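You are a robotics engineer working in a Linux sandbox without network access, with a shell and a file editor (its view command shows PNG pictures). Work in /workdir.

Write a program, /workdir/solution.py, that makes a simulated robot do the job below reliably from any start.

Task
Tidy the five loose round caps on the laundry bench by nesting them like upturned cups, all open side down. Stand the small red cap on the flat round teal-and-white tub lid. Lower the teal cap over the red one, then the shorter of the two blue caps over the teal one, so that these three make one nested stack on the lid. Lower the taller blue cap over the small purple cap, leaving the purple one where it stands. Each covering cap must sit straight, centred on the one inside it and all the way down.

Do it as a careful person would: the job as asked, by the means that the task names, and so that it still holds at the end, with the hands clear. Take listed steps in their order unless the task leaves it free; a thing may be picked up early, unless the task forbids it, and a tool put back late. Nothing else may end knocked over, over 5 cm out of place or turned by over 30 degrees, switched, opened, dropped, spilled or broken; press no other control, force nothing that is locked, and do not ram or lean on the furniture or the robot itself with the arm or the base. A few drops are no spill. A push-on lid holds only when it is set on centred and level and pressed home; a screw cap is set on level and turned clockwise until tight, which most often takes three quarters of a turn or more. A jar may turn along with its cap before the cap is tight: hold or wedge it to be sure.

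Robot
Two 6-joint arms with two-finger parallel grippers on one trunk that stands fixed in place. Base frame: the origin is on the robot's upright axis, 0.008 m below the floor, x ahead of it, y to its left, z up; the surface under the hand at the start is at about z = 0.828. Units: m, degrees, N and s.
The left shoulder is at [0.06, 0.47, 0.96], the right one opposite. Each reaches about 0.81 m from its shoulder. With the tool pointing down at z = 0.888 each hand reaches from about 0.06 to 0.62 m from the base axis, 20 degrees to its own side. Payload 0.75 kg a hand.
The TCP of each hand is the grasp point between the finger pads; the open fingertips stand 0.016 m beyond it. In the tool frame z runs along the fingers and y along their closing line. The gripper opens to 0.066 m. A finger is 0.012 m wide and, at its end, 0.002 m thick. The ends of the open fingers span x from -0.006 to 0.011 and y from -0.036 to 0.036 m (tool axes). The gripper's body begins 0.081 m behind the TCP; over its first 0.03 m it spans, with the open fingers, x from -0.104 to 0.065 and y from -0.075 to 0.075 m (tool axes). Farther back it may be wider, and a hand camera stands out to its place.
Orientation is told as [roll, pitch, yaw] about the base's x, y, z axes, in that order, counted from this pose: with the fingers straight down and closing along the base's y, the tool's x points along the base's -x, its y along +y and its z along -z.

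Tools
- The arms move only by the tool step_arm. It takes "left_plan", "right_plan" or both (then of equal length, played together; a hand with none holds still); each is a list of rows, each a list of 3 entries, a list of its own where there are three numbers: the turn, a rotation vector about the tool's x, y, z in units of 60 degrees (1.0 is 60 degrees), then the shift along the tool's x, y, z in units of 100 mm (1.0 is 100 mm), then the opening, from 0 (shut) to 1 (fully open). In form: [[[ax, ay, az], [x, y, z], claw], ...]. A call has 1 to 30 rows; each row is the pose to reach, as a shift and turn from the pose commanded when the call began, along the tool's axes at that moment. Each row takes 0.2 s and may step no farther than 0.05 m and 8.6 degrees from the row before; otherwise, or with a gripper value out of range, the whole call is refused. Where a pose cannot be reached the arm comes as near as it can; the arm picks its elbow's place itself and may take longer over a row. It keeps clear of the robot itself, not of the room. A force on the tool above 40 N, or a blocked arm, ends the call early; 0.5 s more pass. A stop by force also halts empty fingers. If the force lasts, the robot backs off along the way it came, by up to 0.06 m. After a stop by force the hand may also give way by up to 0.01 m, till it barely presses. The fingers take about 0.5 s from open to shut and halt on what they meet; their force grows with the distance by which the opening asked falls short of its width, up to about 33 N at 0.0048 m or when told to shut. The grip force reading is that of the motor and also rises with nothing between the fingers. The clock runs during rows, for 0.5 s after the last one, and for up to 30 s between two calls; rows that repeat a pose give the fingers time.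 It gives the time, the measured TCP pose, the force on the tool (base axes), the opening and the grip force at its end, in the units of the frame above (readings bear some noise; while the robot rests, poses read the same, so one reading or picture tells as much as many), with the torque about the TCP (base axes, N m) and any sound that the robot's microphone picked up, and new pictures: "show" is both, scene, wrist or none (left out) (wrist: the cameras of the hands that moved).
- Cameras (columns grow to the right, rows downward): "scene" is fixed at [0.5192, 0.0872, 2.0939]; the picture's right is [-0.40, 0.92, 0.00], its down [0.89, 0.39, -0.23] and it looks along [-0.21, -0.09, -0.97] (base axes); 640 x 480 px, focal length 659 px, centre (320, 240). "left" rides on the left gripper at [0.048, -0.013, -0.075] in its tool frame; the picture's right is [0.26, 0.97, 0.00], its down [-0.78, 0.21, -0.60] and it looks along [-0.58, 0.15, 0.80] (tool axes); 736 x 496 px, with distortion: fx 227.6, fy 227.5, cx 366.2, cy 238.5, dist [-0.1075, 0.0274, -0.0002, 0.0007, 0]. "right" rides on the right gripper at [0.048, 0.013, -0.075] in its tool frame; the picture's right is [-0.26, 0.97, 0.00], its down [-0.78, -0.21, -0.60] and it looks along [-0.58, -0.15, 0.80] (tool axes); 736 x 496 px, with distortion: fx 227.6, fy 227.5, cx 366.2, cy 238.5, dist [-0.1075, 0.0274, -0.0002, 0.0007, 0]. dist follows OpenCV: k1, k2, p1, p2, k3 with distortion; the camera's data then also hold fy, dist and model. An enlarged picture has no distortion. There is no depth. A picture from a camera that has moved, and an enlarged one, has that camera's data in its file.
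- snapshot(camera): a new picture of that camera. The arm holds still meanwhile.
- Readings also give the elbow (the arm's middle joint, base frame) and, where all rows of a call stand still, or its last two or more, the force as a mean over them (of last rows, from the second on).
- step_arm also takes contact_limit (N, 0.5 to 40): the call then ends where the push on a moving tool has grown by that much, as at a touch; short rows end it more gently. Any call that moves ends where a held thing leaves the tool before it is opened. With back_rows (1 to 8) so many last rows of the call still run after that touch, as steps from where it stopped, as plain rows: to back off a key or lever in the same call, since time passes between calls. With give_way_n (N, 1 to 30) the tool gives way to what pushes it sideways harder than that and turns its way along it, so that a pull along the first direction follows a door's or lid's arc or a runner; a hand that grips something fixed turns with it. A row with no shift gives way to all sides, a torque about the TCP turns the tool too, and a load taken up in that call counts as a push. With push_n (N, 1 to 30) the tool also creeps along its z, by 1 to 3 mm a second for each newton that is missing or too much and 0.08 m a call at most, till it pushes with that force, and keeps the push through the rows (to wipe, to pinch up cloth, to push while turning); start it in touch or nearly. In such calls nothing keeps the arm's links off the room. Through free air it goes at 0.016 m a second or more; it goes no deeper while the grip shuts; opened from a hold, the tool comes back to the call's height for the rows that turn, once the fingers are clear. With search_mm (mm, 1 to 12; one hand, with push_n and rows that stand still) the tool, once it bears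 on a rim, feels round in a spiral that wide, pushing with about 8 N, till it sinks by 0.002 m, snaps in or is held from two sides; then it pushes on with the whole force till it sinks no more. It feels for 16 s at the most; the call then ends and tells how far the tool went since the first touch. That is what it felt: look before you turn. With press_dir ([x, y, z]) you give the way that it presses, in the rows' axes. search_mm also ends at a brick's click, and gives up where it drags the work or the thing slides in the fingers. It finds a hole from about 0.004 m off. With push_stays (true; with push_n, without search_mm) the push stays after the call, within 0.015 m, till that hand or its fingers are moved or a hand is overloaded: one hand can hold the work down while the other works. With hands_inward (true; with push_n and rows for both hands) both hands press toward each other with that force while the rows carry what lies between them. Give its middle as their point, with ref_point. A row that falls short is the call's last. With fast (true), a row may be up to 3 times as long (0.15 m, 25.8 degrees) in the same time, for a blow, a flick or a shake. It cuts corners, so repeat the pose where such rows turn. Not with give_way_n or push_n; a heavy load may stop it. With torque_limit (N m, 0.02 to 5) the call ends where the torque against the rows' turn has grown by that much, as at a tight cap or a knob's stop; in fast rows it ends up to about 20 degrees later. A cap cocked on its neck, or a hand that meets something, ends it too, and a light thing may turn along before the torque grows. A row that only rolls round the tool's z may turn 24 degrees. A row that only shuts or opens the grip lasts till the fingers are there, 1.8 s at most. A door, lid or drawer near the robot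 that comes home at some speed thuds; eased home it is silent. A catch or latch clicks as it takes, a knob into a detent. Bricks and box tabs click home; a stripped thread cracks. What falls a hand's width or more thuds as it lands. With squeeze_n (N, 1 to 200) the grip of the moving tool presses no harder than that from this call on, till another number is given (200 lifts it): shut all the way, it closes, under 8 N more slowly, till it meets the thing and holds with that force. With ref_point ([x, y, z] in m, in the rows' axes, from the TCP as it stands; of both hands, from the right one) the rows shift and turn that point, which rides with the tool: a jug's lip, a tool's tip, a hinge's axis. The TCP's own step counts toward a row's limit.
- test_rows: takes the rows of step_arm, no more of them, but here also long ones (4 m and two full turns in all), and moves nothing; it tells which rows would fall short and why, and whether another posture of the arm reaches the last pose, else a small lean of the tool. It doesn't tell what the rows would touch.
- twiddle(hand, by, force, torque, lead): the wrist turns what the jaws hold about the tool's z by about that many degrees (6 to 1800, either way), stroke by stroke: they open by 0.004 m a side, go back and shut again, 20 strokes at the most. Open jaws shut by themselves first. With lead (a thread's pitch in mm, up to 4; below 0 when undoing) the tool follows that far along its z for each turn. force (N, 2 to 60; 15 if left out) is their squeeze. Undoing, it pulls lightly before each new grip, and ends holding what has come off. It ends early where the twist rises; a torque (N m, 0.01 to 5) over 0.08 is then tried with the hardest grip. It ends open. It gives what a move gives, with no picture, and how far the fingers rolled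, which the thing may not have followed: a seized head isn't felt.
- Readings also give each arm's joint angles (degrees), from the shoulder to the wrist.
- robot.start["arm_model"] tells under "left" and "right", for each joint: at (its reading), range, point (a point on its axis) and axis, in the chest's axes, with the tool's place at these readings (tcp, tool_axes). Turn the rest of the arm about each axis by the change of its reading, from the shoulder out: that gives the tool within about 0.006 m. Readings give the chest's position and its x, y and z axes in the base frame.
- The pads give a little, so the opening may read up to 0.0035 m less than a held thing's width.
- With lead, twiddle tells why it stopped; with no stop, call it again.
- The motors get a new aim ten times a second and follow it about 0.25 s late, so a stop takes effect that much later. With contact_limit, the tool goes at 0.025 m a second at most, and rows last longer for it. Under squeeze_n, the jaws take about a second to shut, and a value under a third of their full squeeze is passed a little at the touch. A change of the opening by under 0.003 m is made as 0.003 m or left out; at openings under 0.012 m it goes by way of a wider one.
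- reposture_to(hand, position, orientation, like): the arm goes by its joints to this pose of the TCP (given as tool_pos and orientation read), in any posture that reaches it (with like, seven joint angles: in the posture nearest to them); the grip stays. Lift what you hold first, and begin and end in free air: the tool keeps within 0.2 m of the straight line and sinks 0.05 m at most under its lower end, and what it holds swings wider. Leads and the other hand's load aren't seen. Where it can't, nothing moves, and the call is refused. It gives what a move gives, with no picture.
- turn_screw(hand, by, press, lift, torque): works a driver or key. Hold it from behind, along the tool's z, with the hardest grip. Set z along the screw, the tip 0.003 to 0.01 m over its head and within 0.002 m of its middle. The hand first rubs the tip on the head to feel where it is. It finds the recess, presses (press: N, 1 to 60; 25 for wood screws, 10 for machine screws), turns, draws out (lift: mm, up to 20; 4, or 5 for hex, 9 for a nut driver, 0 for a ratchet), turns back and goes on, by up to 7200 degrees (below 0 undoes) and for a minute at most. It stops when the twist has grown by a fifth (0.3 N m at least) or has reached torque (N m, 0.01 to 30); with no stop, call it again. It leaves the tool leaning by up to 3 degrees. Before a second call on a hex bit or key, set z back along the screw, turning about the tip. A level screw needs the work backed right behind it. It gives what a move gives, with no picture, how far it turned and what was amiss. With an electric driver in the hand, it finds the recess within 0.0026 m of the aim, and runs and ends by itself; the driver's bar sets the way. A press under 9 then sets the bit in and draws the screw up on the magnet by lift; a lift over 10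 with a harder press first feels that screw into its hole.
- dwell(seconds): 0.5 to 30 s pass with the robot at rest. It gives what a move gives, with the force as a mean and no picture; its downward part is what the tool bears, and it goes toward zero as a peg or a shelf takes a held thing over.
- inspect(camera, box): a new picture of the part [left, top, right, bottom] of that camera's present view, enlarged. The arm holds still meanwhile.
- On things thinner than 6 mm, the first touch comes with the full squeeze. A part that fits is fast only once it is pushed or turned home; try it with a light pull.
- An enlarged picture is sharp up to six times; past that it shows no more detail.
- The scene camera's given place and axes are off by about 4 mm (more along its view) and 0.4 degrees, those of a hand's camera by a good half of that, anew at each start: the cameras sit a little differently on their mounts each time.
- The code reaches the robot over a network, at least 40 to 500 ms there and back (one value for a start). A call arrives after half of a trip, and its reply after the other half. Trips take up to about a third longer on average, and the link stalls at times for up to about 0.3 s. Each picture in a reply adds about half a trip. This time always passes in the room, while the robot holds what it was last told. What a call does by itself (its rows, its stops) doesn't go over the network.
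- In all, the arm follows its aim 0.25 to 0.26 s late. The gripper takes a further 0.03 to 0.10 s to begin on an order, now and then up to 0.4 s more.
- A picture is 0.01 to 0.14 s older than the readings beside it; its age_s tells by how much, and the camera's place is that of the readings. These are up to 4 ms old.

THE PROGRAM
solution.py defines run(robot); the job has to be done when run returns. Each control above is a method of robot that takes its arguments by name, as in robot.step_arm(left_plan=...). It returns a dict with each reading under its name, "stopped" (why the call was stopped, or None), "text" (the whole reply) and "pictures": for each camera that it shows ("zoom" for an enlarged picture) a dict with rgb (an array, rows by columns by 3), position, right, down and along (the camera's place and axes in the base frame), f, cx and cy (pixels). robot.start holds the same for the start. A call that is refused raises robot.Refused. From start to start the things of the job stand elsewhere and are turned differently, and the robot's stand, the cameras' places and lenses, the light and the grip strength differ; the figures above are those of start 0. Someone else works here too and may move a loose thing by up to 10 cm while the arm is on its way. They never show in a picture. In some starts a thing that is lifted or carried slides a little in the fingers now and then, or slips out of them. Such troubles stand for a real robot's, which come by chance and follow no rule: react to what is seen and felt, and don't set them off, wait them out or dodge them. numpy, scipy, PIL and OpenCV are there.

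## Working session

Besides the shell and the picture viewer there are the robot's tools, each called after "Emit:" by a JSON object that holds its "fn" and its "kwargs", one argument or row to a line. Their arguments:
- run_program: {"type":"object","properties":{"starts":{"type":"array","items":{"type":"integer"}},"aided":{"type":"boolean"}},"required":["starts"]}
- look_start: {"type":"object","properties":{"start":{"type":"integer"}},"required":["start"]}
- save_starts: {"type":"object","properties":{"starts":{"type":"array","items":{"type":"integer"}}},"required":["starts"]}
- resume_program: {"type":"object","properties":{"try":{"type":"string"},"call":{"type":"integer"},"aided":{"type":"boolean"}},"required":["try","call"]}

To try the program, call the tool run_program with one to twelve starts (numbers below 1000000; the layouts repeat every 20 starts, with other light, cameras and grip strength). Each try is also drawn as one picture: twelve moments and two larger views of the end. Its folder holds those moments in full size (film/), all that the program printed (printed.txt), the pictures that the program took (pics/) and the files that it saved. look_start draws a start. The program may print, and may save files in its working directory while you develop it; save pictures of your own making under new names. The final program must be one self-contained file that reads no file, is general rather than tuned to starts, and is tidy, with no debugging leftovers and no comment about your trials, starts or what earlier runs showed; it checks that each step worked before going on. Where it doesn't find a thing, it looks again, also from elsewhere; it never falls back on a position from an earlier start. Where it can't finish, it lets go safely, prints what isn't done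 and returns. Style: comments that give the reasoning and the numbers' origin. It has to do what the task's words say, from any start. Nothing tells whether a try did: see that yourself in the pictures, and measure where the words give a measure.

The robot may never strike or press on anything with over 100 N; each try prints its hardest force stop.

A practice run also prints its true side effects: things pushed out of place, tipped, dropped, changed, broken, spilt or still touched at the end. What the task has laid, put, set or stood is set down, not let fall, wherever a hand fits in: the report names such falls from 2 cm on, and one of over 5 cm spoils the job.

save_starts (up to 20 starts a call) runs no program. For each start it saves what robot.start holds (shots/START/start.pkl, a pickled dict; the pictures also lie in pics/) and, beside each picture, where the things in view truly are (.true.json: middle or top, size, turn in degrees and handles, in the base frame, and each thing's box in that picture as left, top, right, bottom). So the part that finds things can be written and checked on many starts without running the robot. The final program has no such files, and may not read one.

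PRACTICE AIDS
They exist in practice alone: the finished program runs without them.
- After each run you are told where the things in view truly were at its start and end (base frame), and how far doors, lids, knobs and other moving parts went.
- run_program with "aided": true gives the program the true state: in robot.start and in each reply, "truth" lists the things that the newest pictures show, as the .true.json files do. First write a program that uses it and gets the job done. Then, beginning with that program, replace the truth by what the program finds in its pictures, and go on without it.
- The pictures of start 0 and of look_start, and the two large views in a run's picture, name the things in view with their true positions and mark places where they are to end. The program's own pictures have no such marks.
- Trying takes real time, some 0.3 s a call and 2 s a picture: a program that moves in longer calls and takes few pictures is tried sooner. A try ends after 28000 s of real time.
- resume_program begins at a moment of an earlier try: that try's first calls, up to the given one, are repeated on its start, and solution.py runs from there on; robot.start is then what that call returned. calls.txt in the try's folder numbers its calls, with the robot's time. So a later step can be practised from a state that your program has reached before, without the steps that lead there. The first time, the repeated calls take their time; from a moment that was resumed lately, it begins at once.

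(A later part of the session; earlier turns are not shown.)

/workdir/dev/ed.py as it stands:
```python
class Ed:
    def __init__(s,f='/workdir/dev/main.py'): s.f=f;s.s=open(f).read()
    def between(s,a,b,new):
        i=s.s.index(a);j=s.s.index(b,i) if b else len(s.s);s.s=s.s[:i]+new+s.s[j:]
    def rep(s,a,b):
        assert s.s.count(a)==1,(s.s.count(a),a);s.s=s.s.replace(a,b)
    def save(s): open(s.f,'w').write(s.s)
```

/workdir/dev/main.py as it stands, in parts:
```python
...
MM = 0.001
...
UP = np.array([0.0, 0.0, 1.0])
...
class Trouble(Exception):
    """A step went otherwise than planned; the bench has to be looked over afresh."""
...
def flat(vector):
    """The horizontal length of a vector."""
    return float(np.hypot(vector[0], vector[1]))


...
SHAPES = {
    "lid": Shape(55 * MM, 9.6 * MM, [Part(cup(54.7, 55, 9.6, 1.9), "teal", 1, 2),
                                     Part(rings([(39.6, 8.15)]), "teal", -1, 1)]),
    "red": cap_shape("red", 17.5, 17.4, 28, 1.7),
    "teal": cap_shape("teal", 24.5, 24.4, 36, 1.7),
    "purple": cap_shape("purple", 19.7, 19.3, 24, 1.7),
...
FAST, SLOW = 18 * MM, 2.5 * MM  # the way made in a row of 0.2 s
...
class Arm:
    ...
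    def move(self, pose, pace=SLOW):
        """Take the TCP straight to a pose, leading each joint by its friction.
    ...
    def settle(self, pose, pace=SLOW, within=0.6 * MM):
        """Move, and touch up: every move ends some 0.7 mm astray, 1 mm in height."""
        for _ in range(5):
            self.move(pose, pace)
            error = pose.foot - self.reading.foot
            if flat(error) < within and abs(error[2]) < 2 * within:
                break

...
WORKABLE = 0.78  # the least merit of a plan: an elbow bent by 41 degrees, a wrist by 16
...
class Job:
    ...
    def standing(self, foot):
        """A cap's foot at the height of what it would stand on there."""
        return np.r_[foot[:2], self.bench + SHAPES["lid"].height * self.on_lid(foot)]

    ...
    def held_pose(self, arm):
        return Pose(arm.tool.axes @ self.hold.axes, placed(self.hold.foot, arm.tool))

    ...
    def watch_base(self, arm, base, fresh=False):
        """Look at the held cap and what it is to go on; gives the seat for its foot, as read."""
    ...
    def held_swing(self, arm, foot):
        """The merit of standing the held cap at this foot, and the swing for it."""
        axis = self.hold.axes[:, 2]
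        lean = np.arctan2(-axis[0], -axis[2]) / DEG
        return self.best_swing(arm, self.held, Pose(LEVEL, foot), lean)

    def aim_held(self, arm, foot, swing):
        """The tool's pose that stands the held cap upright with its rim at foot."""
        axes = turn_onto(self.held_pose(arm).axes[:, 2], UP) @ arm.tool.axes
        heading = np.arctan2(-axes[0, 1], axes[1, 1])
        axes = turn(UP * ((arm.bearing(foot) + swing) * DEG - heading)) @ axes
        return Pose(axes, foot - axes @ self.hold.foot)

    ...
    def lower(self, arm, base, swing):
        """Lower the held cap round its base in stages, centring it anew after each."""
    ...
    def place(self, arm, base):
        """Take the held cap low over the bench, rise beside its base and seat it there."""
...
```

```bash
cd /workdir && grep -v '     fit' runs/011_start16/dbg.txt | grep -A34 -m1 'PLAN tall' | sed 's/bend \[[^]]*\]//' | cut -c1-190; grep -v '     fit' runs/011_start16/dbg.txt | grep -E 'PLAN|GRIP|SURVEY' | cut -c1-80
```

```text
PLAN tall blue ('right', 28)
  watch c170 t244 tall blue shift [ 6.2 -1.8  1.9]  pinch [ -3.2   2.4 106.5] [ 378. -127.  850.] 0
  watch c174 t249 tall blue shift [ 6.1 -2.2  2.3]  pinch [-0.3  0.1 74.8] [ 378. -127.  850.] 0
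  watch c176 t252 tall blue shift [ 6.  -2.1  1.9]  pinch [-0.1  0.4 64.1] [ 378. -127.  850.] 0
  watch c178 t254 tall blue shift [ 6.1 -1.7  1.7]  pinch [-0.3 -0.3 48.1] [ 378. -127.  850.] 0
  watch c180 t256 tall blue shift [ 5.9 -1.6  2.1]  pinch [ 0.8  0.5 35.8] [ 378. -127.  850.] 0
  GRIP c181 (0.0,) 0.0546 [ 47.2  17.2 111.9  -2.4  24.9   2.4]
  watch c194 t274 purple shift [ 6.  -2.5  1.5]  err [ 3.5  6.4 34.9] hold [18.7  0.  36.2] [-26.2  -0.1] op 54.6 [355.  -1. 884.] 1 [352.  -8. 836.] 0
  watch c199 t281 purple shift [ 6.2 -2.9  1.5]  err [-0.7  0.1 28.1] hold [18.8  0.  36.2] [-26.4  -0.1] op 54.6 [351.  -7. 877.] 1 [352.  -8. 836.] 0
  watch c201 t283 purple shift [ 6.2 -2.9  1.5]  err [-0.2 -0.  17.5] hold [18.8  0.  36.1] [-26.4  -0.2] op 54.6 [351.  -8. 866.] 1 [352.  -8. 836.] 0
  watch c203 t285 purple shift [ 6.2 -2.9  1.5]  err [-0.5  0.2  6.4] hold [18.7 -0.1 36.2] [-26.2  -0. ] op 54.6 [351.  -8. 855.] 1 [352.  -8. 836.] 0
  watch c208 t291 purple shift [ 6.2 -2.9  1.5]  err [-0.1  0.4  3.3] hold [18.7  0.1 36.2] [-26.4  -0.2] op 54.6 [352.  -8. 852.] 1 [352.  -8. 836.] 0
  watch c210 t293 purple shift [ 6.2 -2.9  1.5]  err [0.  1.4 1.7] hold [18.6  0.1 36.2] [-26.4  -0.3] op 54.6 [352.  -7. 850.] 1 [352.  -8. 836.] 0
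  watch c216 t301 purple shift [ 6.2 -2.9  1.5]  err [-0.7 -0.6  2.2] hold [18.7  0.1 36.2] [-26.4  -0.3] op 54.6 [351.  -8. 851.] 1 [352.  -8. 836.] 0
  watch c218 t303 purple shift [ 6.2 -2.9  1.5]  err [0.6 1.2 1.6] hold [18.6  0.  36.2] [-26.2  -0.1] op 54.6 [352.  -7. 850.] 1 [352.  -8. 836.] 0
  watch c224 t310 purple shift [ 6.2 -2.9  1.5]  err [ 0.4 -1.1  1.8] hold [18.6  0.1 36.2] [-26.3  -0.3] op 54.6 [352.  -9. 851.] 2 [352.  -8. 836.] 0
  watch c230 t317 purple shift [ 6.2 -2.9  1.5]  err [-0.9  0.4  2.6] hold [18.6  0.1 36.2] [-26.3  -0.3] op 54.6 [351.  -8. 851.] 1 [352.  -8. 836.] 0
  watch c233 t321 purple shift [ 6.2 -2.9  1.5]  err [-0.7  0.4  3. ] hold [18.6  0.1 36.3] [-26.2  -0.3] op 54.6 [351.  -8. 852.] 1 [352.  -8. 836.] 0
  watch c235 t323 purple shift [ 6.2 -2.9  1.5]  err [-0.6  1.4  1.6] hold [18.5  0.1 36.2] [-26.1  -0.3] op 54.6 [351.  -7. 850.] 1 [352.  -8. 836.] 0
  watch c238 t326 purple shift [ 6.2 -2.9  1.5]  err [-0.5  0.1  3.6] hold [18.4  0.1 36.3] [-25.9  -0.3] op 54.6 [351.  -8. 852.] 1 [352.  -8. 836.] 0
  watch c240 t328 purple shift [ 6.2 -2.9  1.5]  err [-0.3  1.9  1.8] hold [18.4  0.1 36.3] [-25.9  -0.3] op 54.6 [351.  -6. 850.] 1 [352.  -8. 836.] 0
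  watch c246 t335 purple shift [ 6.2 -2.9  1.5]  err [-0.7 -1.6  2. ] hold [18.4  0.1 36.3] [-25.9  -0.4] op 54.6 [351.  -9. 851.] 2 [352.  -8. 836.] 0
  watch c252 t343 purple shift [ 6.2 -2.9  1.5]  err [-1.5 -0.2  2.7] hold [18.4  0.1 36.3] [-25.9  -0.3] op 54.6 [350.  -8. 851.] 1 [352.  -8. 836.] 0
  watch c258 t351 purple shift [ 6.2 -2.9  1.5]  err [0.1 0.8 4.8] hold [18.4  0.1 36.3] [-25.8  -0.3] op 54.6 [352.  -7. 853.] 1 [352.  -8. 836.] 0
  watch c260 t353 purple shift [ 6.2 -2.9  1.5]  err [-0.3  2.2  1.5] hold [18.2  0.3 36.2] [-25.5  -0.6] op 54.9 [351.  -6. 850.] 1 [352.  -8. 836.] 0
  watch c266 t360 purple shift [ 6.2 -2.9  1.5]  err [-1.3  0.4  2.7] hold [18.2  0.3 36.2] [-25.5  -0.7] op 54.6 [350.  -7. 851.] 1 [352.  -8. 836.] 0
  TROUBLE c266 in lower the tall blue cap does not go down
  GRIP c274 (1.0,) 0.0658 [ 47.5  17.8 110.3  -4.6  27.8   4.1]
SURVEY c285 li[443.8, 105.0, 817.8] pu[348.2, -9.4, 817.8] sh[443.3, 104.5, 827.4] ta[374.1, -128.9, 817.8] off [0.4, 0.6, 1.1, 122.3]
PLAN tall blue ('right', 24)
  watch c289 t399 tall blue shift [ 6.8 -2.2  2.8]  pinch [-1.2 -1.4 98.1] [ 378. -127.  850.] 0
  watch c292 t402 tall blue shift [ 6.2 -2.4  2.9]  pinch [-0.1 -0.  74.8] [ 378. -127.  850.] 0
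  watch c294 t404 tall blue shift [ 6.3 -2.6  2.8]  pinch [-0.4 -0.2 64.6] [ 378. -127.  850.] 0
  watch c296 t406 tall blue shift [ 6.2 -2.   2.2]  pinch [-0.3 -0.7 46.8] [ 378. -127.  850.] 0
  watch c298 t408 tall blue shift [ 6.  -1.8  2.8]  pinch [ 0.1 -0.1 35.3] [ 378. -127.  850.] 0
SURVEY c13 li[443.2, 105.5, 817.8] pu[348.2, -9.4, 817.8] re[338.2, 210.9, 817.8
PLAN red ('left', 20)
  GRIP c28 (0.0,) 0.035 [ 42.1   8.5 126.2   3.3  26.2  -3.4]
  GRIP c50 (1.0,) 0.0661 [43.  30.4 87.7  1.6 43.9 -1.3]
SURVEY c61 li[443.5, 105.3, 817.8] pu[348.2, -9.4, 817.8] re[443.3, 105.3, 827.4
PLAN teal ('left', 24)
  GRIP c75 (0.0,) 0.0487 [ 26.9  12.5 120.3   1.9  23.7  -1.9]
  GRIP c98 (1.0,) 0.0658 [43.3 27.1 93.9  0.9 34.6 -0.6]
SURVEY c108 li[443.8, 105.0, 817.8] pu[348.2, -9.4, 817.8] sh[481.1, -63.6, 817.
PLAN short blue ('left', 40)
  GRIP c125 (0.0,) 0.0571 [51.  49.3 60.9  3.6 29.1 -2.7]
  GRIP c155 (1.0,) 0.0658 [ 35.5  25.3 103.6  55.7  26.1 -78. ]
SURVEY c166 li[443.8, 105.0, 817.8] pu[348.2, -9.4, 817.8] sh[443.4, 104.5, 827.
PLAN tall blue ('right', 28)
  GRIP c181 (0.0,) 0.0546 [ 47.2  17.2 111.9  -2.4  24.9   2.4]
  GRIP c274 (1.0,) 0.0658 [ 47.5  17.8 110.3  -4.6  27.8   4.1]
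SURVEY c285 li[443.8, 105.0, 817.8] pu[348.2, -9.4, 817.8] sh[443.3, 104.5, 827.
PLAN tall blue ('right', 24)
  GRIP c299 (0.0,) 0.0549 [ 47.   18.4 108.5  -1.8  31.3   1.5]
  GRIP c357 (1.0,) 0.0658 [57.8 31.8 84.6 -2.5 44.1  1.4]
SURVEY c368 li[443.8, 105.0, 817.8] sh[443.4, 104.5, 827.4] ta[348.6, -8.1, 817.
```

```bash
cd /workdir && cat > dev/bias.py <<'E'
import sys,glob,re,numpy as np
np.set_printoptions(precision=2,suppress=True,linewidth=200)
H={'lid':(28,-10),'red':(36,28),'teal':(40,36),'purple':(52,24)};A={k:[] for k in H}
f=lambda s:np.array([float(x) for x in s.split()])
for run in sorted(sum([glob.glob('runs/'+a+'*') for a in sys.argv[1:]],[])):
    R={k:[] for k in H}
    for l in open(run+'/dbg.txt'):
        if l.startswith('PLAN'):sh=np.array([60,470 if 'left' in l else -470])
        m=re.search(r't\d+ (\w+) shift.* err \[([^\]]*)\].* op [\d.]+ \[([^\]]*)\] (\d+) \[([^\]]*)\]',l)
        if m:
            n=m[1];t=f(m[3])-f(m[5]);t[2]-=(H[n][0]-H[n][1])/2;e=f(m[2])-t;u=f(m[5])[:2]-sh;u/=np.linalg.norm(u)
            R[n].append([e[:2]@u,u[0]*e[1]-u[1]*e[0],e[2],int(m[4])])
    for n in H:
        if R[n]:A[n].append(np.r_[np.mean(R[n],0),len(R[n])])
for n in H:print(n,len(A[n]),'along side z tilt looks',np.mean(A[n],0),'sd',np.std(A[n],0),'max',np.abs(A[n]).max(0))
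E
python dev/bias.py 010 011
```

```text
lid 14 along side z tilt looks [0.32 0.26 8.25 0.9  3.36] sd [0.26 0.28 3.31 0.34 0.81] max [ 0.86  0.72 10.07  1.33  6.  ]
red 14 along side z tilt looks [-0.12  0.05 -0.02  0.75  6.57] sd [0.29 0.35 0.28 0.32 0.73] max [0.69 0.63 0.6  1.33 8.  ]
teal 12 along side z tilt looks [-0.18  0.1   0.    0.68  6.75] sd [0.25 0.27 0.3  0.26 0.83] max [0.49 0.57 0.6  1.   9.  ]
purple 12 along side z tilt looks [ 0.18 -0.04 -0.57  0.83  9.33] sd [0.34 0.4  0.77 0.16 8.19] max [ 0.82  0.89  1.65  1.14 36.  ]
```

```bash
cd /workdir && python - <<'E'
import sys;sys.path.insert(0,'dev')
from ed import Ed
e=Ed()
e.between("    def lower(self, arm, base, swing):","    def place(self",'''    def lower(self, arm, base, swing):
        """Lower the held cap round its base in stages, centring it anew after each."""
        top = 0.0 if base == "lid" else SHAPES[base].height
        seat, goal = self.watch_base(arm, base, fresh=True), np.inf
        # Six stages are usual; a stickier arm is allowed more of the 2 mm of play by and by.
        for allowed in MM * np.linspace(0.8, 1.5, 18):
            error = self.held_pose(arm).foot - seat
            height, centred = error[2], flat(error) < allowed
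            if goal == 0 and height < 2.5 * MM and flat(error) < allowed + 0.5 * MM:
                return  # heights are seen to about 1 mm, and the arm stops as much astray
            if self.held_swing(arm, self.standing(self.at[base]))[0] < WORKABLE - 0.2:
                raise Trouble(f"the {self.held} cap has swung too far in the fingers")
            stuck = height > goal + 4 * MM and height > top / 2
            if stuck or height > top + 8 * MM or (height > top + MM and not centred):
                goal = top + 4.5 * MM  # line up just over the opening
            elif height > 7.5 * MM or not centred:
                goal = max(height - 11 * MM, 4.5 * MM)
            else:
                goal = 0
            if goal:
                arm.settle(self.aim_held(arm, seat + UP * goal, swing))
            else:  # touching up a cap that has landed would only rub it about
                arm.move(self.aim_held(arm, seat - UP * 0.3 * MM, swing), SLOW / 2)
            seat = self.watch_base(arm, base)
        raise Trouble(f"the {self.held} cap does not go down")

''')
e.rep("swing = self.held_swing(arm, goal)[1]","swing = self.held_swing(arm, self.standing(goal))[1]")
e.save()
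E
cat dev/main.py dev/tail.py > solution.py; python -c "import solution"
```

```text
(no output)
```

Emit:
{"fn": "run_program", "kwargs": {
  "starts": [20,21,22,23,24,25,26,27,28,29,30,31]
}}

```text
start 20: the program ran to its end; ended at 408 s after 230 calls; force stops 0; side effects: none; picture: runs/012_start20/film.png
truly, at the start (base frame, m): lid middle [0.357, 0.13, 0.825], turned -96.0 degrees; lid middle [0.444, 0.009, 0.815], turned -96.0 degrees; lid middle [0.464, 0.178, 0.829], turned -96.0 degrees; lid middle [0.455, -0.163, 0.831], turned -96.0 degrees; lid middle [0.339, -0.21, 0.837], turned -96.0 degrees; lid middle [0.333, -0.089, 0.823], turned -96.0 degrees; rack light button middle [0.542, -0.399, 0.826], slid to -0.0 (shut 0.0, open 0.002); rack down button middle [0.567, -0.4, 0.826], slid to -0.0 (shut 0.0, open 0.002); rack stop button middle [0.592, -0.401, 0.826], slid to -0.0 (shut 0.0, open 0.002); drying rack remote middle [0.583, -0.409, 0.818], turned -92.0 degrees
truly, at the end (base frame, m): lid middle [0.444, 0.009, 0.834], turned -106.0 degrees; lid middle [0.444, 0.009, 0.815], turned -97.0 degrees; lid middle [0.444, 0.009, 0.838], turned -109.0 degrees; lid middle [0.443, 0.008, 0.84], turned -83.0 degrees; lid middle [0.332, -0.09, 0.837], turned -85.0 degrees; lid middle [0.333, -0.089, 0.823], turned -96.0 degrees; sponge middle [0.502, -0.586, 0.827]; rack light button middle [0.542, -0.399, 0.826], slid to -0.0 (shut 0.0, open 0.002); fan swing button middle [0.559, -0.482, 0.826], slid to -0.0 (shut 0.0, open 0.002); rack down button middle [0.567, -0.4, 0.826], slid to -0.0 (shut 0.0, open 0.002); fan remote middle [0.573, -0.493, 0.818], turned -101.0 degrees; fan speed button middle [0.584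, -0.487, 0.826], slid to -0.0 (shut 0.0, open 0.002); drying rack remote middle [0.583, -0.409, 0.818], turned -92.0 degrees; rack stop button middle [0.592, -0.401, 0.826], slid to -0.0 (shut 0.0, open 0.002); fan remote power button middle [0.608, -0.492, 0.826], slid to -0.0 (shut 0.0, open 0.002); rack up button middle [0.617, -0.402, 0.826], slid to -0.0 (shut 0.0, open 0.002)
truly, parts that move: rack light button slides from 0 (shut) to 2 (open) mm: -0 at the start, -0 to -0 on the way, -0 at the end; rack down button slides from 0 (shut) to 2 (open) mm: -0 at the start, -0 to -0 on the way, -0 at the end; rack stop button slides from 0 (shut) to 2 (open) mm: -0 at the start, -0 to -0 on the way, -0 at the end; fan swing button slides from 0 (shut) to 2 (open) mm: -0 at the start, -0 to -0 on the way, -0 at the end; fan speed button slides from 0 (shut) to 2 (open) mm: -0 at the start, -0 to -0 on the way, -0 at the end; fan remote power button slides from 0 (shut) to 2 (open) mm: -0 at the start, -0 to -0 on the way, -0 at the end; rack up button slides from 0 (shut) to 2 (open) mm: -0 at the start, -0 to -0 on the way, -0 at the end
['off [0.1, 0.7, 0.9, 1.4]'] plans 4 zooms 82 cpu 17 F (25, 38, 62.1)

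start 21: the program ran to its end; ended at 370 s after 264 calls; force stops 0; side effects: none; picture: runs/012_start21/film.png
truly, at the start (base frame, m): lid middle [0.303, 0.154, 0.827], turned -86.0 degrees; lid middle [0.411, 0.051, 0.818], turned -86.0 degrees; lid middle [0.399, 0.221, 0.831], turned -86.0 degrees; lid middle [0.453, -0.116, 0.833], turned -86.0 degrees; lid middle [0.347, -0.184, 0.839], turned -86.0 degrees; lid middle [0.319, -0.065, 0.825], turned -86.0 degrees; drying rack remote middle [0.624, -0.334, 0.82], turned -82.0 degrees
truly, at the end (base frame, m): lid middle [0.41, 0.05, 0.836], turned -98.0 degrees; lid middle [0.411, 0.05, 0.818], turned -86.0 degrees; lid middle [0.409, 0.049, 0.84], turned -99.0 degrees; lid middle [0.409, 0.049, 0.842], turned -73.0 degrees; lid middle [0.318, -0.064, 0.839], turned -73.0 degrees; lid middle [0.319, -0.065, 0.825], turned -86.0 degrees; plastic hanger middle [0.603, 0.481, 0.816], turned -86.0 degrees; sponge middle [0.577, -0.523, 0.829]; fan swing button middle [0.614, -0.411, 0.829], slid to -0.0 (shut 0.0, open 0.002); fan remote middle [0.63, -0.419, 0.82], turned -91.0 degrees; drying rack remote middle [0.624, -0.334, 0.82], turned -82.0 degrees; clothes peg middle [0.692, -0.528, 0.818], turned -11.0 degrees; peg jaw middle [0.698, -0.522, 0.818], turned to -0.0 degrees (shut 0.0, open 16.0)
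truly, parts that move: peg jaw turns from 0 (shut) to 16 (open) degrees: -0 at the start, -0 to -0 on the way, -0 at the end; fan swing button slides from 0 (shut) to 2 (open) mm: -0 at the start, -0 to -0 on the way, -0 at the end; fan speed button slides from 0 (shut) to 2 (open) mm: -0 at the start, -0 to -0 on the way, -0 at the end; fan remote power button slides from 0 (shut) to 2 (open) mm: -0 at the start, -0 to -0 on the way, -0 at the end; rack down button slides from 0 (shut) to 2 (open) mm: -0 at the start, -0 to -0 on the way, -0 at the end; rack stop button slides from 0 (shut) to 2 (open) mm: -0 at the start, -0 to -0 on the way, -0 at the end; rack up button slides from 0 (shut) to 2 (open) mm: -0 at the start, -0 to -0 on the way, -0 at the end
['off [1.7, 0.7, 0.8, 1.3]'] plans 4 zooms 88 cpu 18 F (28, 15, 56.0)

start 22: the program ran to its end; ended at 387 s after 259 calls; force stops 0; side effects: none; picture: runs/012_start22/film.png
truly, at the start (base frame, m): lid middle [0.372, 0.197, 0.829], turned -92.0 degrees; lid middle [0.469, 0.085, 0.82], turned -92.0 degrees; lid middle [0.474, 0.255, 0.833], turned -92.0 degrees; lid middle [0.494, -0.086, 0.835], turned -92.0 degrees; lid middle [0.383, -0.143, 0.841], turned -92.0 degrees; lid middle [0.366, -0.023, 0.827], turned -92.0 degrees; plastic hanger middle [0.703, 0.493, 0.819], turned -92.0 degrees
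truly, at the end (base frame, m): lid middle [0.469, 0.084, 0.839], turned -94.0 degrees; lid middle [0.47, 0.084, 0.82], turned -92.0 degrees; lid middle [0.468, 0.084, 0.843], turned -108.0 degrees; lid middle [0.468, 0.084, 0.845], turned -103.0 degrees; lid middle [0.366, -0.024, 0.841], turned -81.0 degrees; lid middle [0.366, -0.023, 0.827], turned -92.0 degrees; sponge middle [0.578, -0.504, 0.832]; fan swing button middle [0.626, -0.396, 0.831], slid to -0.0 (shut 0.0, open 0.002); rack light button middle [0.602, -0.314, 0.831], slid to -0.0 (shut 0.0, open 0.002); fan remote middle [0.641, -0.405, 0.823], turned -97.0 degrees; fan speed button middle [0.65, -0.398, 0.831], slid to -0.0 (shut 0.0, open 0.002); plastic hanger middle [0.703, 0.493, 0.819], turned -92.0 degrees; rack down button middle [0.627, -0.313, 0.831], slid to -0.0 (shut 0.0, open 0.002); drying rack remote middle [0.643, -0.32, 0.823], turned -88.0 degrees; rack stop button middle [0.652, -0.312, 0.831], slid to -0.0 (shut 0.0, open 0.002); clothes peg middle [0.691, -0.52, 0.82], turned -17.0 degrees
truly, parts that move: rack light button slides from 0 (shut) to 2 (open) mm: -0 at the start, -0 to -0 on the way, -0 at the end; rack down button slides from 0 (shut) to 2 (open) mm: -0 at the start, -0 to -0 on the way, -0 at the end; rack stop button slides from 0 (shut) to 2 (open) mm: -0 at the start, -0 to -0 on the way, -0 at the end; peg jaw turns from 0 (shut) to 16 (open) degrees: -0 at the start, -0 to -0 on the way, -0 at the end; rack up button slides from 0 (shut) to 2 (open) mm: -0 at the start, -0 to -0 on the way, -0 at the end; fan swing button slides from 0 (shut) to 2 (open) mm: -0 at the start, -0 to -0 on the way, -0 at the end; fan speed button slides from 0 (shut) to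 2 (open) mm: -0 at the start, -0 to -0 on the way, -0 at the end; fan remote power button slides from 0 (shut) to 2 (open) mm: -0 at the start, -0 to -0 on the way, -0 at the end
['off [1.0, 0.5, 0.8, 1.7]'] plans 4 zooms 86 cpu 20 F (33, 158, 52.5)

start 23: the program ran to its end; ended at 477 s after 315 calls; force stops 0; side effects: none; picture: runs/012_start23/film.png
truly, at the start (base frame, m): lid middle [0.308, 0.188, 0.835], turned -93.0 degrees; lid middle [0.402, 0.073, 0.825], turned -93.0 degrees; lid middle [0.41, 0.243, 0.839], turned -93.0 degrees; lid middle [0.425, -0.098, 0.841], turned -93.0 degrees; lid middle [0.312, -0.153, 0.847], turned -93.0 degrees; lid middle [0.298, -0.032, 0.833], turned -93.0 degrees; rack light button middle [0.528, -0.328, 0.836], slid to -0.0 (shut 0.0, open 0.002); rack down button middle [0.553, -0.327, 0.836], slid to -0.0 (shut 0.0, open 0.002); plastic hanger middle [0.644, 0.478, 0.824], turned -93.0 degrees
truly, at the end (base frame, m): lid middle [0.403, 0.073, 0.844], turned -92.0 degrees; lid middle [0.403, 0.073, 0.825], turned -93.0 degrees; lid middle [0.402, 0.074, 0.848], turned -108.0 degrees; lid middle [0.402, 0.073, 0.85], turned -80.0 degrees; lid middle [0.297, -0.031, 0.847], turned -82.0 degrees; lid middle [0.298, -0.032, 0.833], turned -93.0 degrees; sponge middle [0.501, -0.517, 0.837]; fan swing button middle [0.55, -0.41, 0.836], slid to -0.0 (shut 0.0, open 0.002); rack light button middle [0.528, -0.328, 0.836], slid to -0.0 (shut 0.0, open 0.002); fan remote middle [0.565, -0.42, 0.828], turned -98.0 degrees; fan speed button middle [0.575, -0.413, 0.836], slid to -0.0 (shut 0.0, open 0.002); rack down button middle [0.553, -0.327, 0.836], slid to -0.0 (shut 0.0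, open 0.002); plastic hanger middle [0.644, 0.478, 0.824], turned -93.0 degrees; fan remote power button middle [0.6, -0.416, 0.836], slid to -0.0 (shut 0.0, open 0.002); drying rack remote middle [0.569, -0.335, 0.828], turned -89.0 degrees; rack stop button middle [0.578, -0.327, 0.836], slid to -0.0 (shut 0.0, open 0.002)
truly, parts that move: rack light button slides from 0 (shut) to 2 (open) mm: -0 at the start, -0 to -0 on the way, -0 at the end; rack down button slides from 0 (shut) to 2 (open) mm: -0 at the start, -0 to -0 on the way, -0 at the end; fan swing button slides from 0 (shut) to 2 (open) mm: -0 at the start, -0 to -0 on the way, -0 at the end; fan speed button slides from 0 (shut) to 2 (open) mm: -0 at the start, -0 to -0 on the way, -0 at the end; fan remote power button slides from 0 (shut) to 2 (open) mm: -0 at the start, -0 to -0 on the way, -0 at the end; rack stop button slides from 0 (shut) to 2 (open) mm: -0 at the start, -0 to -0 on the way, -0 at the end; rack up button slides from 0 (shut) to 2 (open) mm: -0 at the start, -0 to -0 on the way, -0 at the end
['off [0.4, 0.8, 0.8, 0.7]'] plans 6 zooms 115 cpu 21 F (29, 152, 61.9)

start 24: the program ran to its end; ended at 363 s after 227 calls; force stops 0; side effects: none; picture: runs/012_start24/film.png
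truly, at the start (base frame, m): lid middle [0.292, 0.179, 0.828], turned -89.0 degrees; lid middle [0.393, 0.07, 0.818], turned -89.0 degrees; lid middle [0.392, 0.24, 0.832], turned -89.0 degrees; lid middle [0.425, -0.1, 0.834], turned -89.0 degrees; lid middle [0.315, -0.161, 0.84], turned -89.0 degrees; lid middle [0.294, -0.041, 0.826], turned -89.0 degrees; plastic hanger middle [0.612, 0.487, 0.817], turned -89.0 degrees; rack light button middle [0.54, -0.324, 0.829], slid to -0.0 (shut 0.0, open 0.002)
truly, at the end (base frame, m): lid middle [0.392, 0.07, 0.837], turned -92.0 degrees; lid middle [0.393, 0.07, 0.818], turned -89.0 degrees; lid middle [0.395, 0.069, 0.841], turned -105.0 degrees; lid middle [0.393, 0.069, 0.843], turned -74.0 degrees; lid middle [0.294, -0.043, 0.84], turned -83.0 degrees; lid middle [0.294, -0.041, 0.826], turned -89.0 degrees; sponge middle [0.523, -0.514, 0.83]; plastic hanger middle [0.612, 0.487, 0.817], turned -89.0 degrees; fan swing button middle [0.567, -0.404, 0.829], slid to -0.0 (shut 0.0, open 0.002); rack light button middle [0.54, -0.324, 0.829], slid to -0.0 (shut 0.0, open 0.002); fan remote middle [0.582, -0.414, 0.821], turned -94.0 degrees; fan speed button middle [0.592, -0.406, 0.829], slid to -0.0 (shut 0.0, open 0.002); fan remote power button middle [0.617, -0.408, 0.829], slid to -0.0 (shut 0.0, open 0.002); drying rack remote middle [0.582, -0.329, 0.821], turned -85.0 degrees; clothes peg middle [0.638, -0.526, 0.819], turned -14.0 degrees; peg jaw middle [0.644, -0.52, 0.819], turned to -0.0 degrees (shut 0.0, open 16.0)
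truly, parts that move: rack light button slides from 0 (shut) to 2 (open) mm: -0 at the start, -0 to -0 on the way, -0 at the end; fan swing button slides from 0 (shut) to 2 (open) mm: -0 at the start, -0 to -0 on the way, -0 at the end; fan speed button slides from 0 (shut) to 2 (open) mm: -0 at the start, -0 to -0 on the way, -0 at the end; fan remote power button slides from 0 (shut) to 2 (open) mm: -0 at the start, -0 to -0 on the way, -0 at the end; peg jaw turns from 0 (shut) to 16 (open) degrees: -0 at the start, -0 to -0 on the way, -0 at the end; rack down button slides from 0 (shut) to 2 (open) mm: -0 at the start, -0 to -0 on the way, -0 at the end; rack stop button slides from 0 (shut) to 2 (open) mm: -0 at the start, -0 to -0 on the way, -0 at the end; rack up button slides from 0 (shut) to 2 (open) mm: -0 at the start, -0 to -0 on the way, -0 at the end
['off [1.1, 2.0, 0.6, 1.6]'] plans 4 zooms 82 cpu 17 F (30, 138, 61.3)

start 25: the program ran to its end; ended at 543 s after 319 calls; force stops 0; side effects: none; picture: runs/012_start25/film.png
truly, at the start (base frame, m): lid middle [0.324, 0.177, 0.843], turned -85.0 degrees; lid middle [0.432, 0.076, 0.833], turned -85.0 degrees; lid middle [0.418, 0.245, 0.847], turned -85.0 degrees; lid middle [0.476, -0.091, 0.849], turned -85.0 degrees; lid middle [0.372, -0.16, 0.855], turned -85.0 degrees; lid middle [0.342, -0.042, 0.841], turned -85.0 degrees; rack light button middle [0.608, -0.306, 0.844], slid to -0.0 (shut 0.0, open 0.002); plastic hanger middle [0.62, 0.508, 0.832], turned -85.0 degrees; drying rack remote middle [0.65, -0.308, 0.836], turned -81.0 degrees; hand towel middle [0.744, 0.14, 0.831], its own corners [[0.522, 0.273, 0.832], [0.555, -0.027, 0.832], [0.956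, 0.012, 0.833], [0.923, 0.312, 0.832]], 100% lying open
truly, at the end (base frame, m): lid middle [0.432, 0.074, 0.852], turned -98.0 degrees; lid middle [0.432, 0.076, 0.833], turned -85.0 degrees; lid middle [0.418, 0.245, 0.847], turned -85.0 degrees; lid middle [0.476, -0.091, 0.849], turned -85.0 degrees; lid middle [0.372, -0.16, 0.855], turned -85.0 degrees; lid middle [0.342, -0.042, 0.841], turned -85.0 degrees; plastic hanger middle [0.62, 0.508, 0.832], turned -85.0 degrees; sponge middle [0.605, -0.497, 0.845]; fan swing button middle [0.641, -0.384, 0.844], slid to -0.0 (shut 0.0, open 0.002); fan remote middle [0.657, -0.392, 0.836], turned -90.0 degrees; drying rack remote middle [0.65, -0.308, 0.836], turned -81.0 degrees
truly, parts that move: rack light button slides from 0 (shut) to 2 (open) mm: -0 at the start, -0 to -0 on the way, -0 at the end; fan swing button slides from 0 (shut) to 2 (open) mm: -0 at the start, -0 to -0 on the way, -0 at the end; fan speed button slides from 0 (shut) to 2 (open) mm: -0 at the start, -0 to -0 on the way, -0 at the end; fan remote power button slides from 0 (shut) to 2 (open) mm: -0 at the start, -0 to -0 on the way, -0 at the end
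Looking again: something on the bench has been moved
Looking again: something on the bench has been moved
Looking again: something on the bench has been moved
Looking again: something on the bench has been moved
Looking again: something on the bench has been moved
Looking again: something on the bench has been moved
Looking again: something on the bench has been moved
Looking again: something on the bench has been moved
Looking again: something on the bench has been moved
Looking again: something on the bench has been moved
Looking again: something on the bench has been moved
Looking again: something on the bench has been moved
Looking again: something on the bench has been moved
Looking again: something on the bench has been moved
Looking again: something on the bench has been moved
Looking again: something on the bench has been moved
Looking again: something on the bench has been moved
Looking again: something on the bench has been moved
Not done: the teal cap is not seated on the red one.
Not done: the short blue cap is not seated on the teal one.
Not done: the tall blue cap is not seated on the purple one.
['off [1.5, 171.7, 342.1, 122.0]'] plans 19 zooms 136 cpu 76 F (35, 104, 48.3)

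start 26: the program ran to its end; ended at 379 s after 234 calls; force stops 0; side effects: none; picture: runs/012_start26/film.png
truly, at the start (base frame, m): lid middle [0.354, 0.167, 0.837], turned -84.0 degrees; lid middle [0.464, 0.068, 0.827], turned -84.0 degrees; lid middle [0.447, 0.237, 0.841], turned -84.0 degrees; lid middle [0.511, -0.098, 0.843], turned -84.0 degrees; lid middle [0.408, -0.169, 0.849], turned -84.0 degrees; lid middle [0.376, -0.051, 0.835], turned -84.0 degrees
truly, at the end (base frame, m): lid middle [0.464, 0.069, 0.846], turned -83.0 degrees; lid middle [0.464, 0.068, 0.827], turned -84.0 degrees; lid middle [0.463, 0.07, 0.85], turned -98.0 degrees; lid middle [0.463, 0.07, 0.852], turned -94.0 degrees; lid middle [0.375, -0.052, 0.849], turned -73.0 degrees; lid middle [0.376, -0.051, 0.835], turned -84.0 degrees; plastic hanger middle [0.644, 0.503, 0.826], turned -84.0 degrees; sponge middle [0.648, -0.501, 0.839]; rack light button middle [0.647, -0.31, 0.838], slid to -0.0 (shut 0.0, open 0.002); rack down button middle [0.672, -0.306, 0.838], slid to -0.0 (shut 0.0, open 0.002); fan remote middle [0.697, -0.396, 0.83], turned -89.0 degrees
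truly, parts that move: rack light button slides from 0 (shut) to 2 (open) mm: -0 at the start, -0 to -0 on the way, -0 at the end; rack down button slides from 0 (shut) to 2 (open) mm: -0 at the start, -0 to -0 on the way, -0 at the end; fan swing button slides from 0 (shut) to 2 (open) mm: -0 at the start, -0 to -0 on the way, -0 at the end; fan speed button slides from 0 (shut) to 2 (open) mm: -0 at the start, -0 to -0 on the way, -0 at the end; rack stop button slides from 0 (shut) to 2 (open) mm: -0 at the start, -0 to -0 on the way, -0 at the end; rack up button slides from 0 (shut) to 2 (open) mm: -0 at the start, -0 to -0 on the way, -0 at the end
['off [1.0, 0.7, 0.3, 0.9]'] plans 4 zooms 82 cpu 20 F (32, 158, 52.4)

start 27: the program ran to its end; ended at 367 s after 238 calls; force stops 0; side effects: none; picture: runs/012_start27/film.png
truly, at the start (base frame, m): lid middle [0.334, 0.182, 0.83], turned -87.0 degrees; lid middle [0.44, 0.077, 0.821], turned -87.0 degrees; lid middle [0.431, 0.247, 0.834], turned -87.0 degrees; lid middle [0.478, -0.091, 0.836], turned -87.0 degrees; lid middle [0.372, -0.156, 0.842], turned -87.0 degrees; lid middle [0.346, -0.038, 0.828], turned -87.0 degrees
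truly, at the end (base frame, m): lid middle [0.44, 0.077, 0.84], turned -82.0 degrees; lid middle [0.44, 0.077, 0.821], turned -87.0 degrees; lid middle [0.439, 0.076, 0.844], turned -101.0 degrees; lid middle [0.438, 0.076, 0.846], turned -97.0 degrees; lid middle [0.345, -0.037, 0.842], turned -75.0 degrees; lid middle [0.346, -0.038, 0.828], turned -87.0 degrees; sponge middle [0.594, -0.501, 0.832]; plastic hanger middle [0.641, 0.503, 0.819], turned -87.0 degrees; fan swing button middle [0.634, -0.389, 0.832], slid to -0.0 (shut 0.0, open 0.002); fan remote middle [0.649, -0.398, 0.824], turned -92.0 degrees; drying rack remote middle [0.645, -0.313, 0.824], turned -83.0 degrees
truly, parts that move: fan swing button slides from 0 (shut) to 2 (open) mm: -0 at the start, -0 to -0 on the way, -0 at the end; fan speed button slides from 0 (shut) to 2 (open) mm: -0 at the start, -0 to -0 on the way, -0 at the end; fan remote power button slides from 0 (shut) to 2 (open) mm: -0 at the start, -0 to -0 on the way, -0 at the end; rack up button slides from 0 (shut) to 2 (open) mm: -0 at the start, -0 to -0 on the way, -0 at the end; peg jaw turns from 0 (shut) to 16 (open) degrees: -0 at the start, -0 to -0 on the way, -0 at the end
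['off [0.5, 0.8, 1.4, 0.6]'] plans 4 zooms 84 cpu 21 F (32, 161, 54.2)

start 28: the program ran to its end; ended at 319 s after 241 calls; force stops 0; side effects: none; picture: runs/012_start28/film.png
truly, at the start (base frame, m): lid middle [0.383, 0.169, 0.837], turned -95.0 degrees; lid middle [0.473, 0.051, 0.828], turned -95.0 degrees; lid middle [0.489, 0.22, 0.841], turned -95.0 degrees; lid middle [0.487, -0.121, 0.843], turned -95.0 degrees; lid middle [0.372, -0.171, 0.849], turned -95.0 degrees; lid middle [0.363, -0.05, 0.835], turned -95.0 degrees; rack light button middle [0.579, -0.356, 0.838], slid to -0.0 (shut 0.0, open 0.002); rack down button middle [0.604, -0.356, 0.838], slid to -0.0 (shut 0.0, open 0.002); rack stop button middle [0.629, -0.357, 0.838], slid to -0.0 (shut 0.0, open 0.002); drying rack remote middle [0.62, -0.365, 0.83], turned -91.0 degrees; rack up button middle [0.654, -0.357, 0.838], slid to -0.0 (shut 0.0, open 0.002)
truly, at the end (base frame, m): lid middle [0.473, 0.05, 0.846], turned -97.0 degrees; lid middle [0.473, 0.05, 0.828], turned -95.0 degrees; lid middle [0.471, 0.051, 0.85], turned -110.0 degrees; lid middle [0.471, 0.051, 0.852], turned -107.0 degrees; lid middle [0.362, -0.049, 0.849], turned -85.0 degrees; lid middle [0.363, -0.05, 0.835], turned -95.0 degrees; sponge middle [0.543, -0.543, 0.839]; fan swing button middle [0.598, -0.439, 0.838], slid to -0.0 (shut 0.0, open 0.002); rack light button middle [0.579, -0.356, 0.838], slid to -0.0 (shut 0.0, open 0.002); fan remote middle [0.612, -0.449, 0.83], turned -100.0 degrees; fan speed button middle [0.623, -0.443, 0.838], slid to -0.0 (shut 0.0, open 0.002); rack down button middle [0.604, -0.356, 0.838], slid to -0.0 (shut 0.0, open 0.002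); drying rack remote middle [0.62, -0.365, 0.83], turned -91.0 degrees; rack stop button middle [0.629, -0.357, 0.838], slid to -0.0 (shut 0.0, open 0.002); rack up button middle [0.654, -0.357, 0.838], slid to -0.0 (shut 0.0, open 0.002); clothes peg middle [0.656, -0.567, 0.828], turned -20.0 degrees
truly, parts that move: rack light button slides from 0 (shut) to 2 (open) mm: -0 at the start, -0 to -0 on the way, -0 at the end; rack down button slides from 0 (shut) to 2 (open) mm: -0 at the start, -0 to -0 on the way, -0 at the end; rack stop button slides from 0 (shut) to 2 (open) mm: -0 at the start, -0 to -0 on the way, -0 at the end; rack up button slides from 0 (shut) to 2 (open) mm: -0 at the start, -0 to -0 on the way, -0 at the end; fan swing button slides from 0 (shut) to 2 (open) mm: -0 at the start, -0 to -0 on the way, -0 at the end; peg jaw turns from 0 (shut) to 16 (open) degrees: -0 at the start, -0 to -0 on the way, -0 at the end; fan speed button slides from 0 (shut) to 2 (open) mm: -0 at the start, -0 to -0 on the way, -0 at the end; fan remote power button slides from 0 (shut) to 2 (open) mm: -0 at the start, -0 to -0 on the way, -0 at the end
['off [0.3, 1.5, 0.5, 1.4]'] plans 4 zooms 82 cpu 17 F (29, 156, 58.0)

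start 29: the program ran to its end; ended at 334 s after 235 calls; force stops 0; side effects: none; picture: runs/012_start29/film.png
truly, at the start (base frame, m): lid middle [0.369, 0.145, 0.839], turned -84.0 degrees; lid middle [0.48, 0.046, 0.83], turned -84.0 degrees; lid middle [0.462, 0.215, 0.843], turned -84.0 degrees; lid middle [0.528, -0.119, 0.845], turned -84.0 degrees; lid middle [0.425, -0.191, 0.851], turned -84.0 degrees; lid middle [0.392, -0.074, 0.837], turned -84.0 degrees
truly, at the end (base frame, m): lid middle [0.48, 0.045, 0.849], turned -82.0 degrees; lid middle [0.481, 0.045, 0.83], turned -84.0 degrees; lid middle [0.479, 0.045, 0.853], turned -97.0 degrees; lid middle [0.479, 0.044, 0.855], turned -34.0 degrees; lid middle [0.392, -0.074, 0.851], turned -71.0 degrees; lid middle [0.392, -0.074, 0.837], turned -84.0 degrees; plastic hanger middle [0.657, 0.483, 0.828], turned -84.0 degrees; sponge middle [0.667, -0.522, 0.841]; rack light button middle [0.665, -0.331, 0.841], slid to -0.0 (shut 0.0, open 0.002); rack down button middle [0.689, -0.327, 0.841], slid to -0.0 (shut 0.0, open 0.002)
truly, parts that move: rack light button slides from 0 (shut) to 2 (open) mm: -0 at the start, -0 to -0 on the way, -0 at the end; fan swing button slides from 0 (shut) to 2 (open) mm: -0 at the start, -0 to -0 on the way, -0 at the end; rack down button slides from 0 (shut) to 2 (open) mm: -0 at the start, -0 to -0 on the way, -0 at the end; rack up button slides from 0 (shut) to 2 (open) mm: -0 at the start, -0 to -0 on the way, -0 at the end; fan speed button slides from 0 (shut) to 2 (open) mm: -0 at the start, -0 to -0 on the way, -0 at the end
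['off [1.2, 1.2, 0.8, 0.5]'] plans 4 zooms 82 cpu 19 F (30, 152, 53.4)

start 30: the program ran to its end; ended at 562 s after 383 calls; force stops 0; side effects: none; picture: runs/012_start30/film.png
truly, at the start (base frame, m): lid middle [0.373, 0.13, 0.837], turned -84.0 degrees; lid middle [0.484, 0.031, 0.828], turned -84.0 degrees; lid middle [0.466, 0.2, 0.841], turned -84.0 degrees; lid middle [0.532, -0.135, 0.843], turned -84.0 degrees; lid middle [0.429, -0.206, 0.849], turned -84.0 degrees; lid middle [0.396, -0.089, 0.835], turned -84.0 degrees
truly, at the end (base frame, m): lid middle [0.485, 0.03, 0.847], turned -97.0 degrees; lid middle [0.485, 0.03, 0.828], turned -84.0 degrees; lid middle [0.484, 0.03, 0.851], turned -96.0 degrees; lid middle [0.486, 0.029, 0.853], turned -70.0 degrees; lid middle [0.396, -0.089, 0.849], turned -101.0 degrees; lid middle [0.396, -0.089, 0.835], turned -84.0 degrees; plastic hanger middle [0.66, 0.467, 0.826], turned -84.0 degrees; sponge middle [0.671, -0.537, 0.84]
truly, parts that move: rack light button slides from 0 (shut) to 2 (open) mm: -0 at the start, -0 to -0 on the way, -0 at the end; fan swing button slides from 0 (shut) to 2 (open) mm: -0 at the start, -0 to -0 on the way, -0 at the end; rack down button slides from 0 (shut) to 2 (open) mm: -0 at the start, -0 to -0 on the way, -0 at the end; rack stop button slides from 0 (shut) to 2 (open) mm: -0 at the start, -0 to -0 on the way, -0 at the end; rack up button slides from 0 (shut) to 2 (open) mm: -0 at the start, -0 to -0 on the way, -0 at the end; fan remote power button slides from 0 (shut) to 2 (open) mm: -0 at the start, -0 to -0 on the way, -0 at the end
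Looking again: the tall blue cap does not go down
['off [1.0, 0.7, 1.0, 0.4]'] plans 5 zooms 125 cpu 28 F (32, 180, 54.7)

start 31: the program ran to its end; ended at 394 s after 236 calls; force stops 0; side effects: none; picture: runs/012_start31/film.png
truly, at the start (base frame, m): lid middle [0.371, 0.146, 0.84], turned -94.0 degrees; lid middle [0.463, 0.029, 0.831], turned -94.0 degrees; lid middle [0.476, 0.198, 0.844], turned -94.0 degrees; lid middle [0.48, -0.143, 0.846], turned -94.0 degrees; lid middle [0.366, -0.195, 0.852], turned -94.0 degrees; lid middle [0.355, -0.073, 0.838], turned -94.0 degrees; plastic hanger middle [0.716, 0.426, 0.829], turned -94.0 degrees
truly, at the end (base frame, m): lid middle [0.462, 0.029, 0.85], turned -95.0 degrees; lid middle [0.463, 0.029, 0.831], turned -94.0 degrees; lid middle [0.462, 0.028, 0.854], turned -108.0 degrees; lid middle [0.463, 0.029, 0.856], turned -81.0 degrees; lid middle [0.355, -0.072, 0.852], turned -84.0 degrees; lid middle [0.355, -0.073, 0.838], turned -94.0 degrees; sponge middle [0.544, -0.564, 0.843]; rack light button middle [0.577, -0.376, 0.842], slid to -0.0 (shut 0.0, open 0.002); fan swing button middle [0.597, -0.458, 0.842], slid to -0.0 (shut 0.0, open 0.002); fan remote middle [0.611, -0.469, 0.834], turned -99.0 degrees; rack down button middle [0.602, -0.376, 0.842], slid to -0.0 (shut 0.0, open 0.002); fan speed button middle [0.622, -0.462, 0.842], slid to -0.0 (shut 0.0, open 0.002); drying rack remote middle [0.618, -0.384, 0.834], turned -90.0 degrees; rack stop button middle [0.627, -0.376, 0.842], slid to -0.0 (shut 0.0, open 0.002); fan remote power button middle [0.646, -0.466, 0.842], slid to -0.0 (shut 0.0, open 0.002); rack up button middle [0.652, -0.376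, 0.842], slid to -0.0 (shut 0.0, open 0.002)
truly, parts that move: rack light button slides from 0 (shut) to 2 (open) mm: -0 at the start, -0 to -0 on the way, -0 at the end; fan swing button slides from 0 (shut) to 2 (open) mm: -0 at the start, -0 to -0 on the way, -0 at the end; rack down button slides from 0 (shut) to 2 (open) mm: -0 at the start, -0 to -0 on the way, -0 at the end; fan speed button slides from 0 (shut) to 2 (open) mm: -0 at the start, -0 to -0 on the way, -0 at the end; rack stop button slides from 0 (shut) to 2 (open) mm: -0 at the start, -0 to -0 on the way, -0 at the end; fan remote power button slides from 0 (shut) to 2 (open) mm: -0 at the start, -0 to -0 on the way, -0 at the end; rack up button slides from 0 (shut) to 2 (open) mm: -0 at the start, -0 to -0 on the way, -0 at the end; peg jaw turns from 0 (shut) to 16 (open) degrees: -0 at the start, -0 to -0 on the way, -0 at the end
['off [1.1, 0.4, 1.0, 0.9]'] plans 4 zooms 82 cpu 17 F (29, 143, 59.2)
```

```bash
cd /workdir; ls; wc -l dev/main.py dev/tail.py; ls runs | tail -30
```

```text
dev
lay.py
pics
runs
shots
solution.py
start0
 1194 dev/main.py
   65 dev/tail.py
 1259 total
009_start5
009_start7
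009_start8
009_start9
010_start1
010_start10
010_start11
010_start12
010_start13
010_start14
010_start15
010_start16
010_start17
010_start18
010_start19
010_start2
011_start14
011_start16
012_start20
012_start21
012_start22
012_start23
012_start24
012_start25
012_start26
012_start27
012_start28
012_start29
012_start30
012_start31
```

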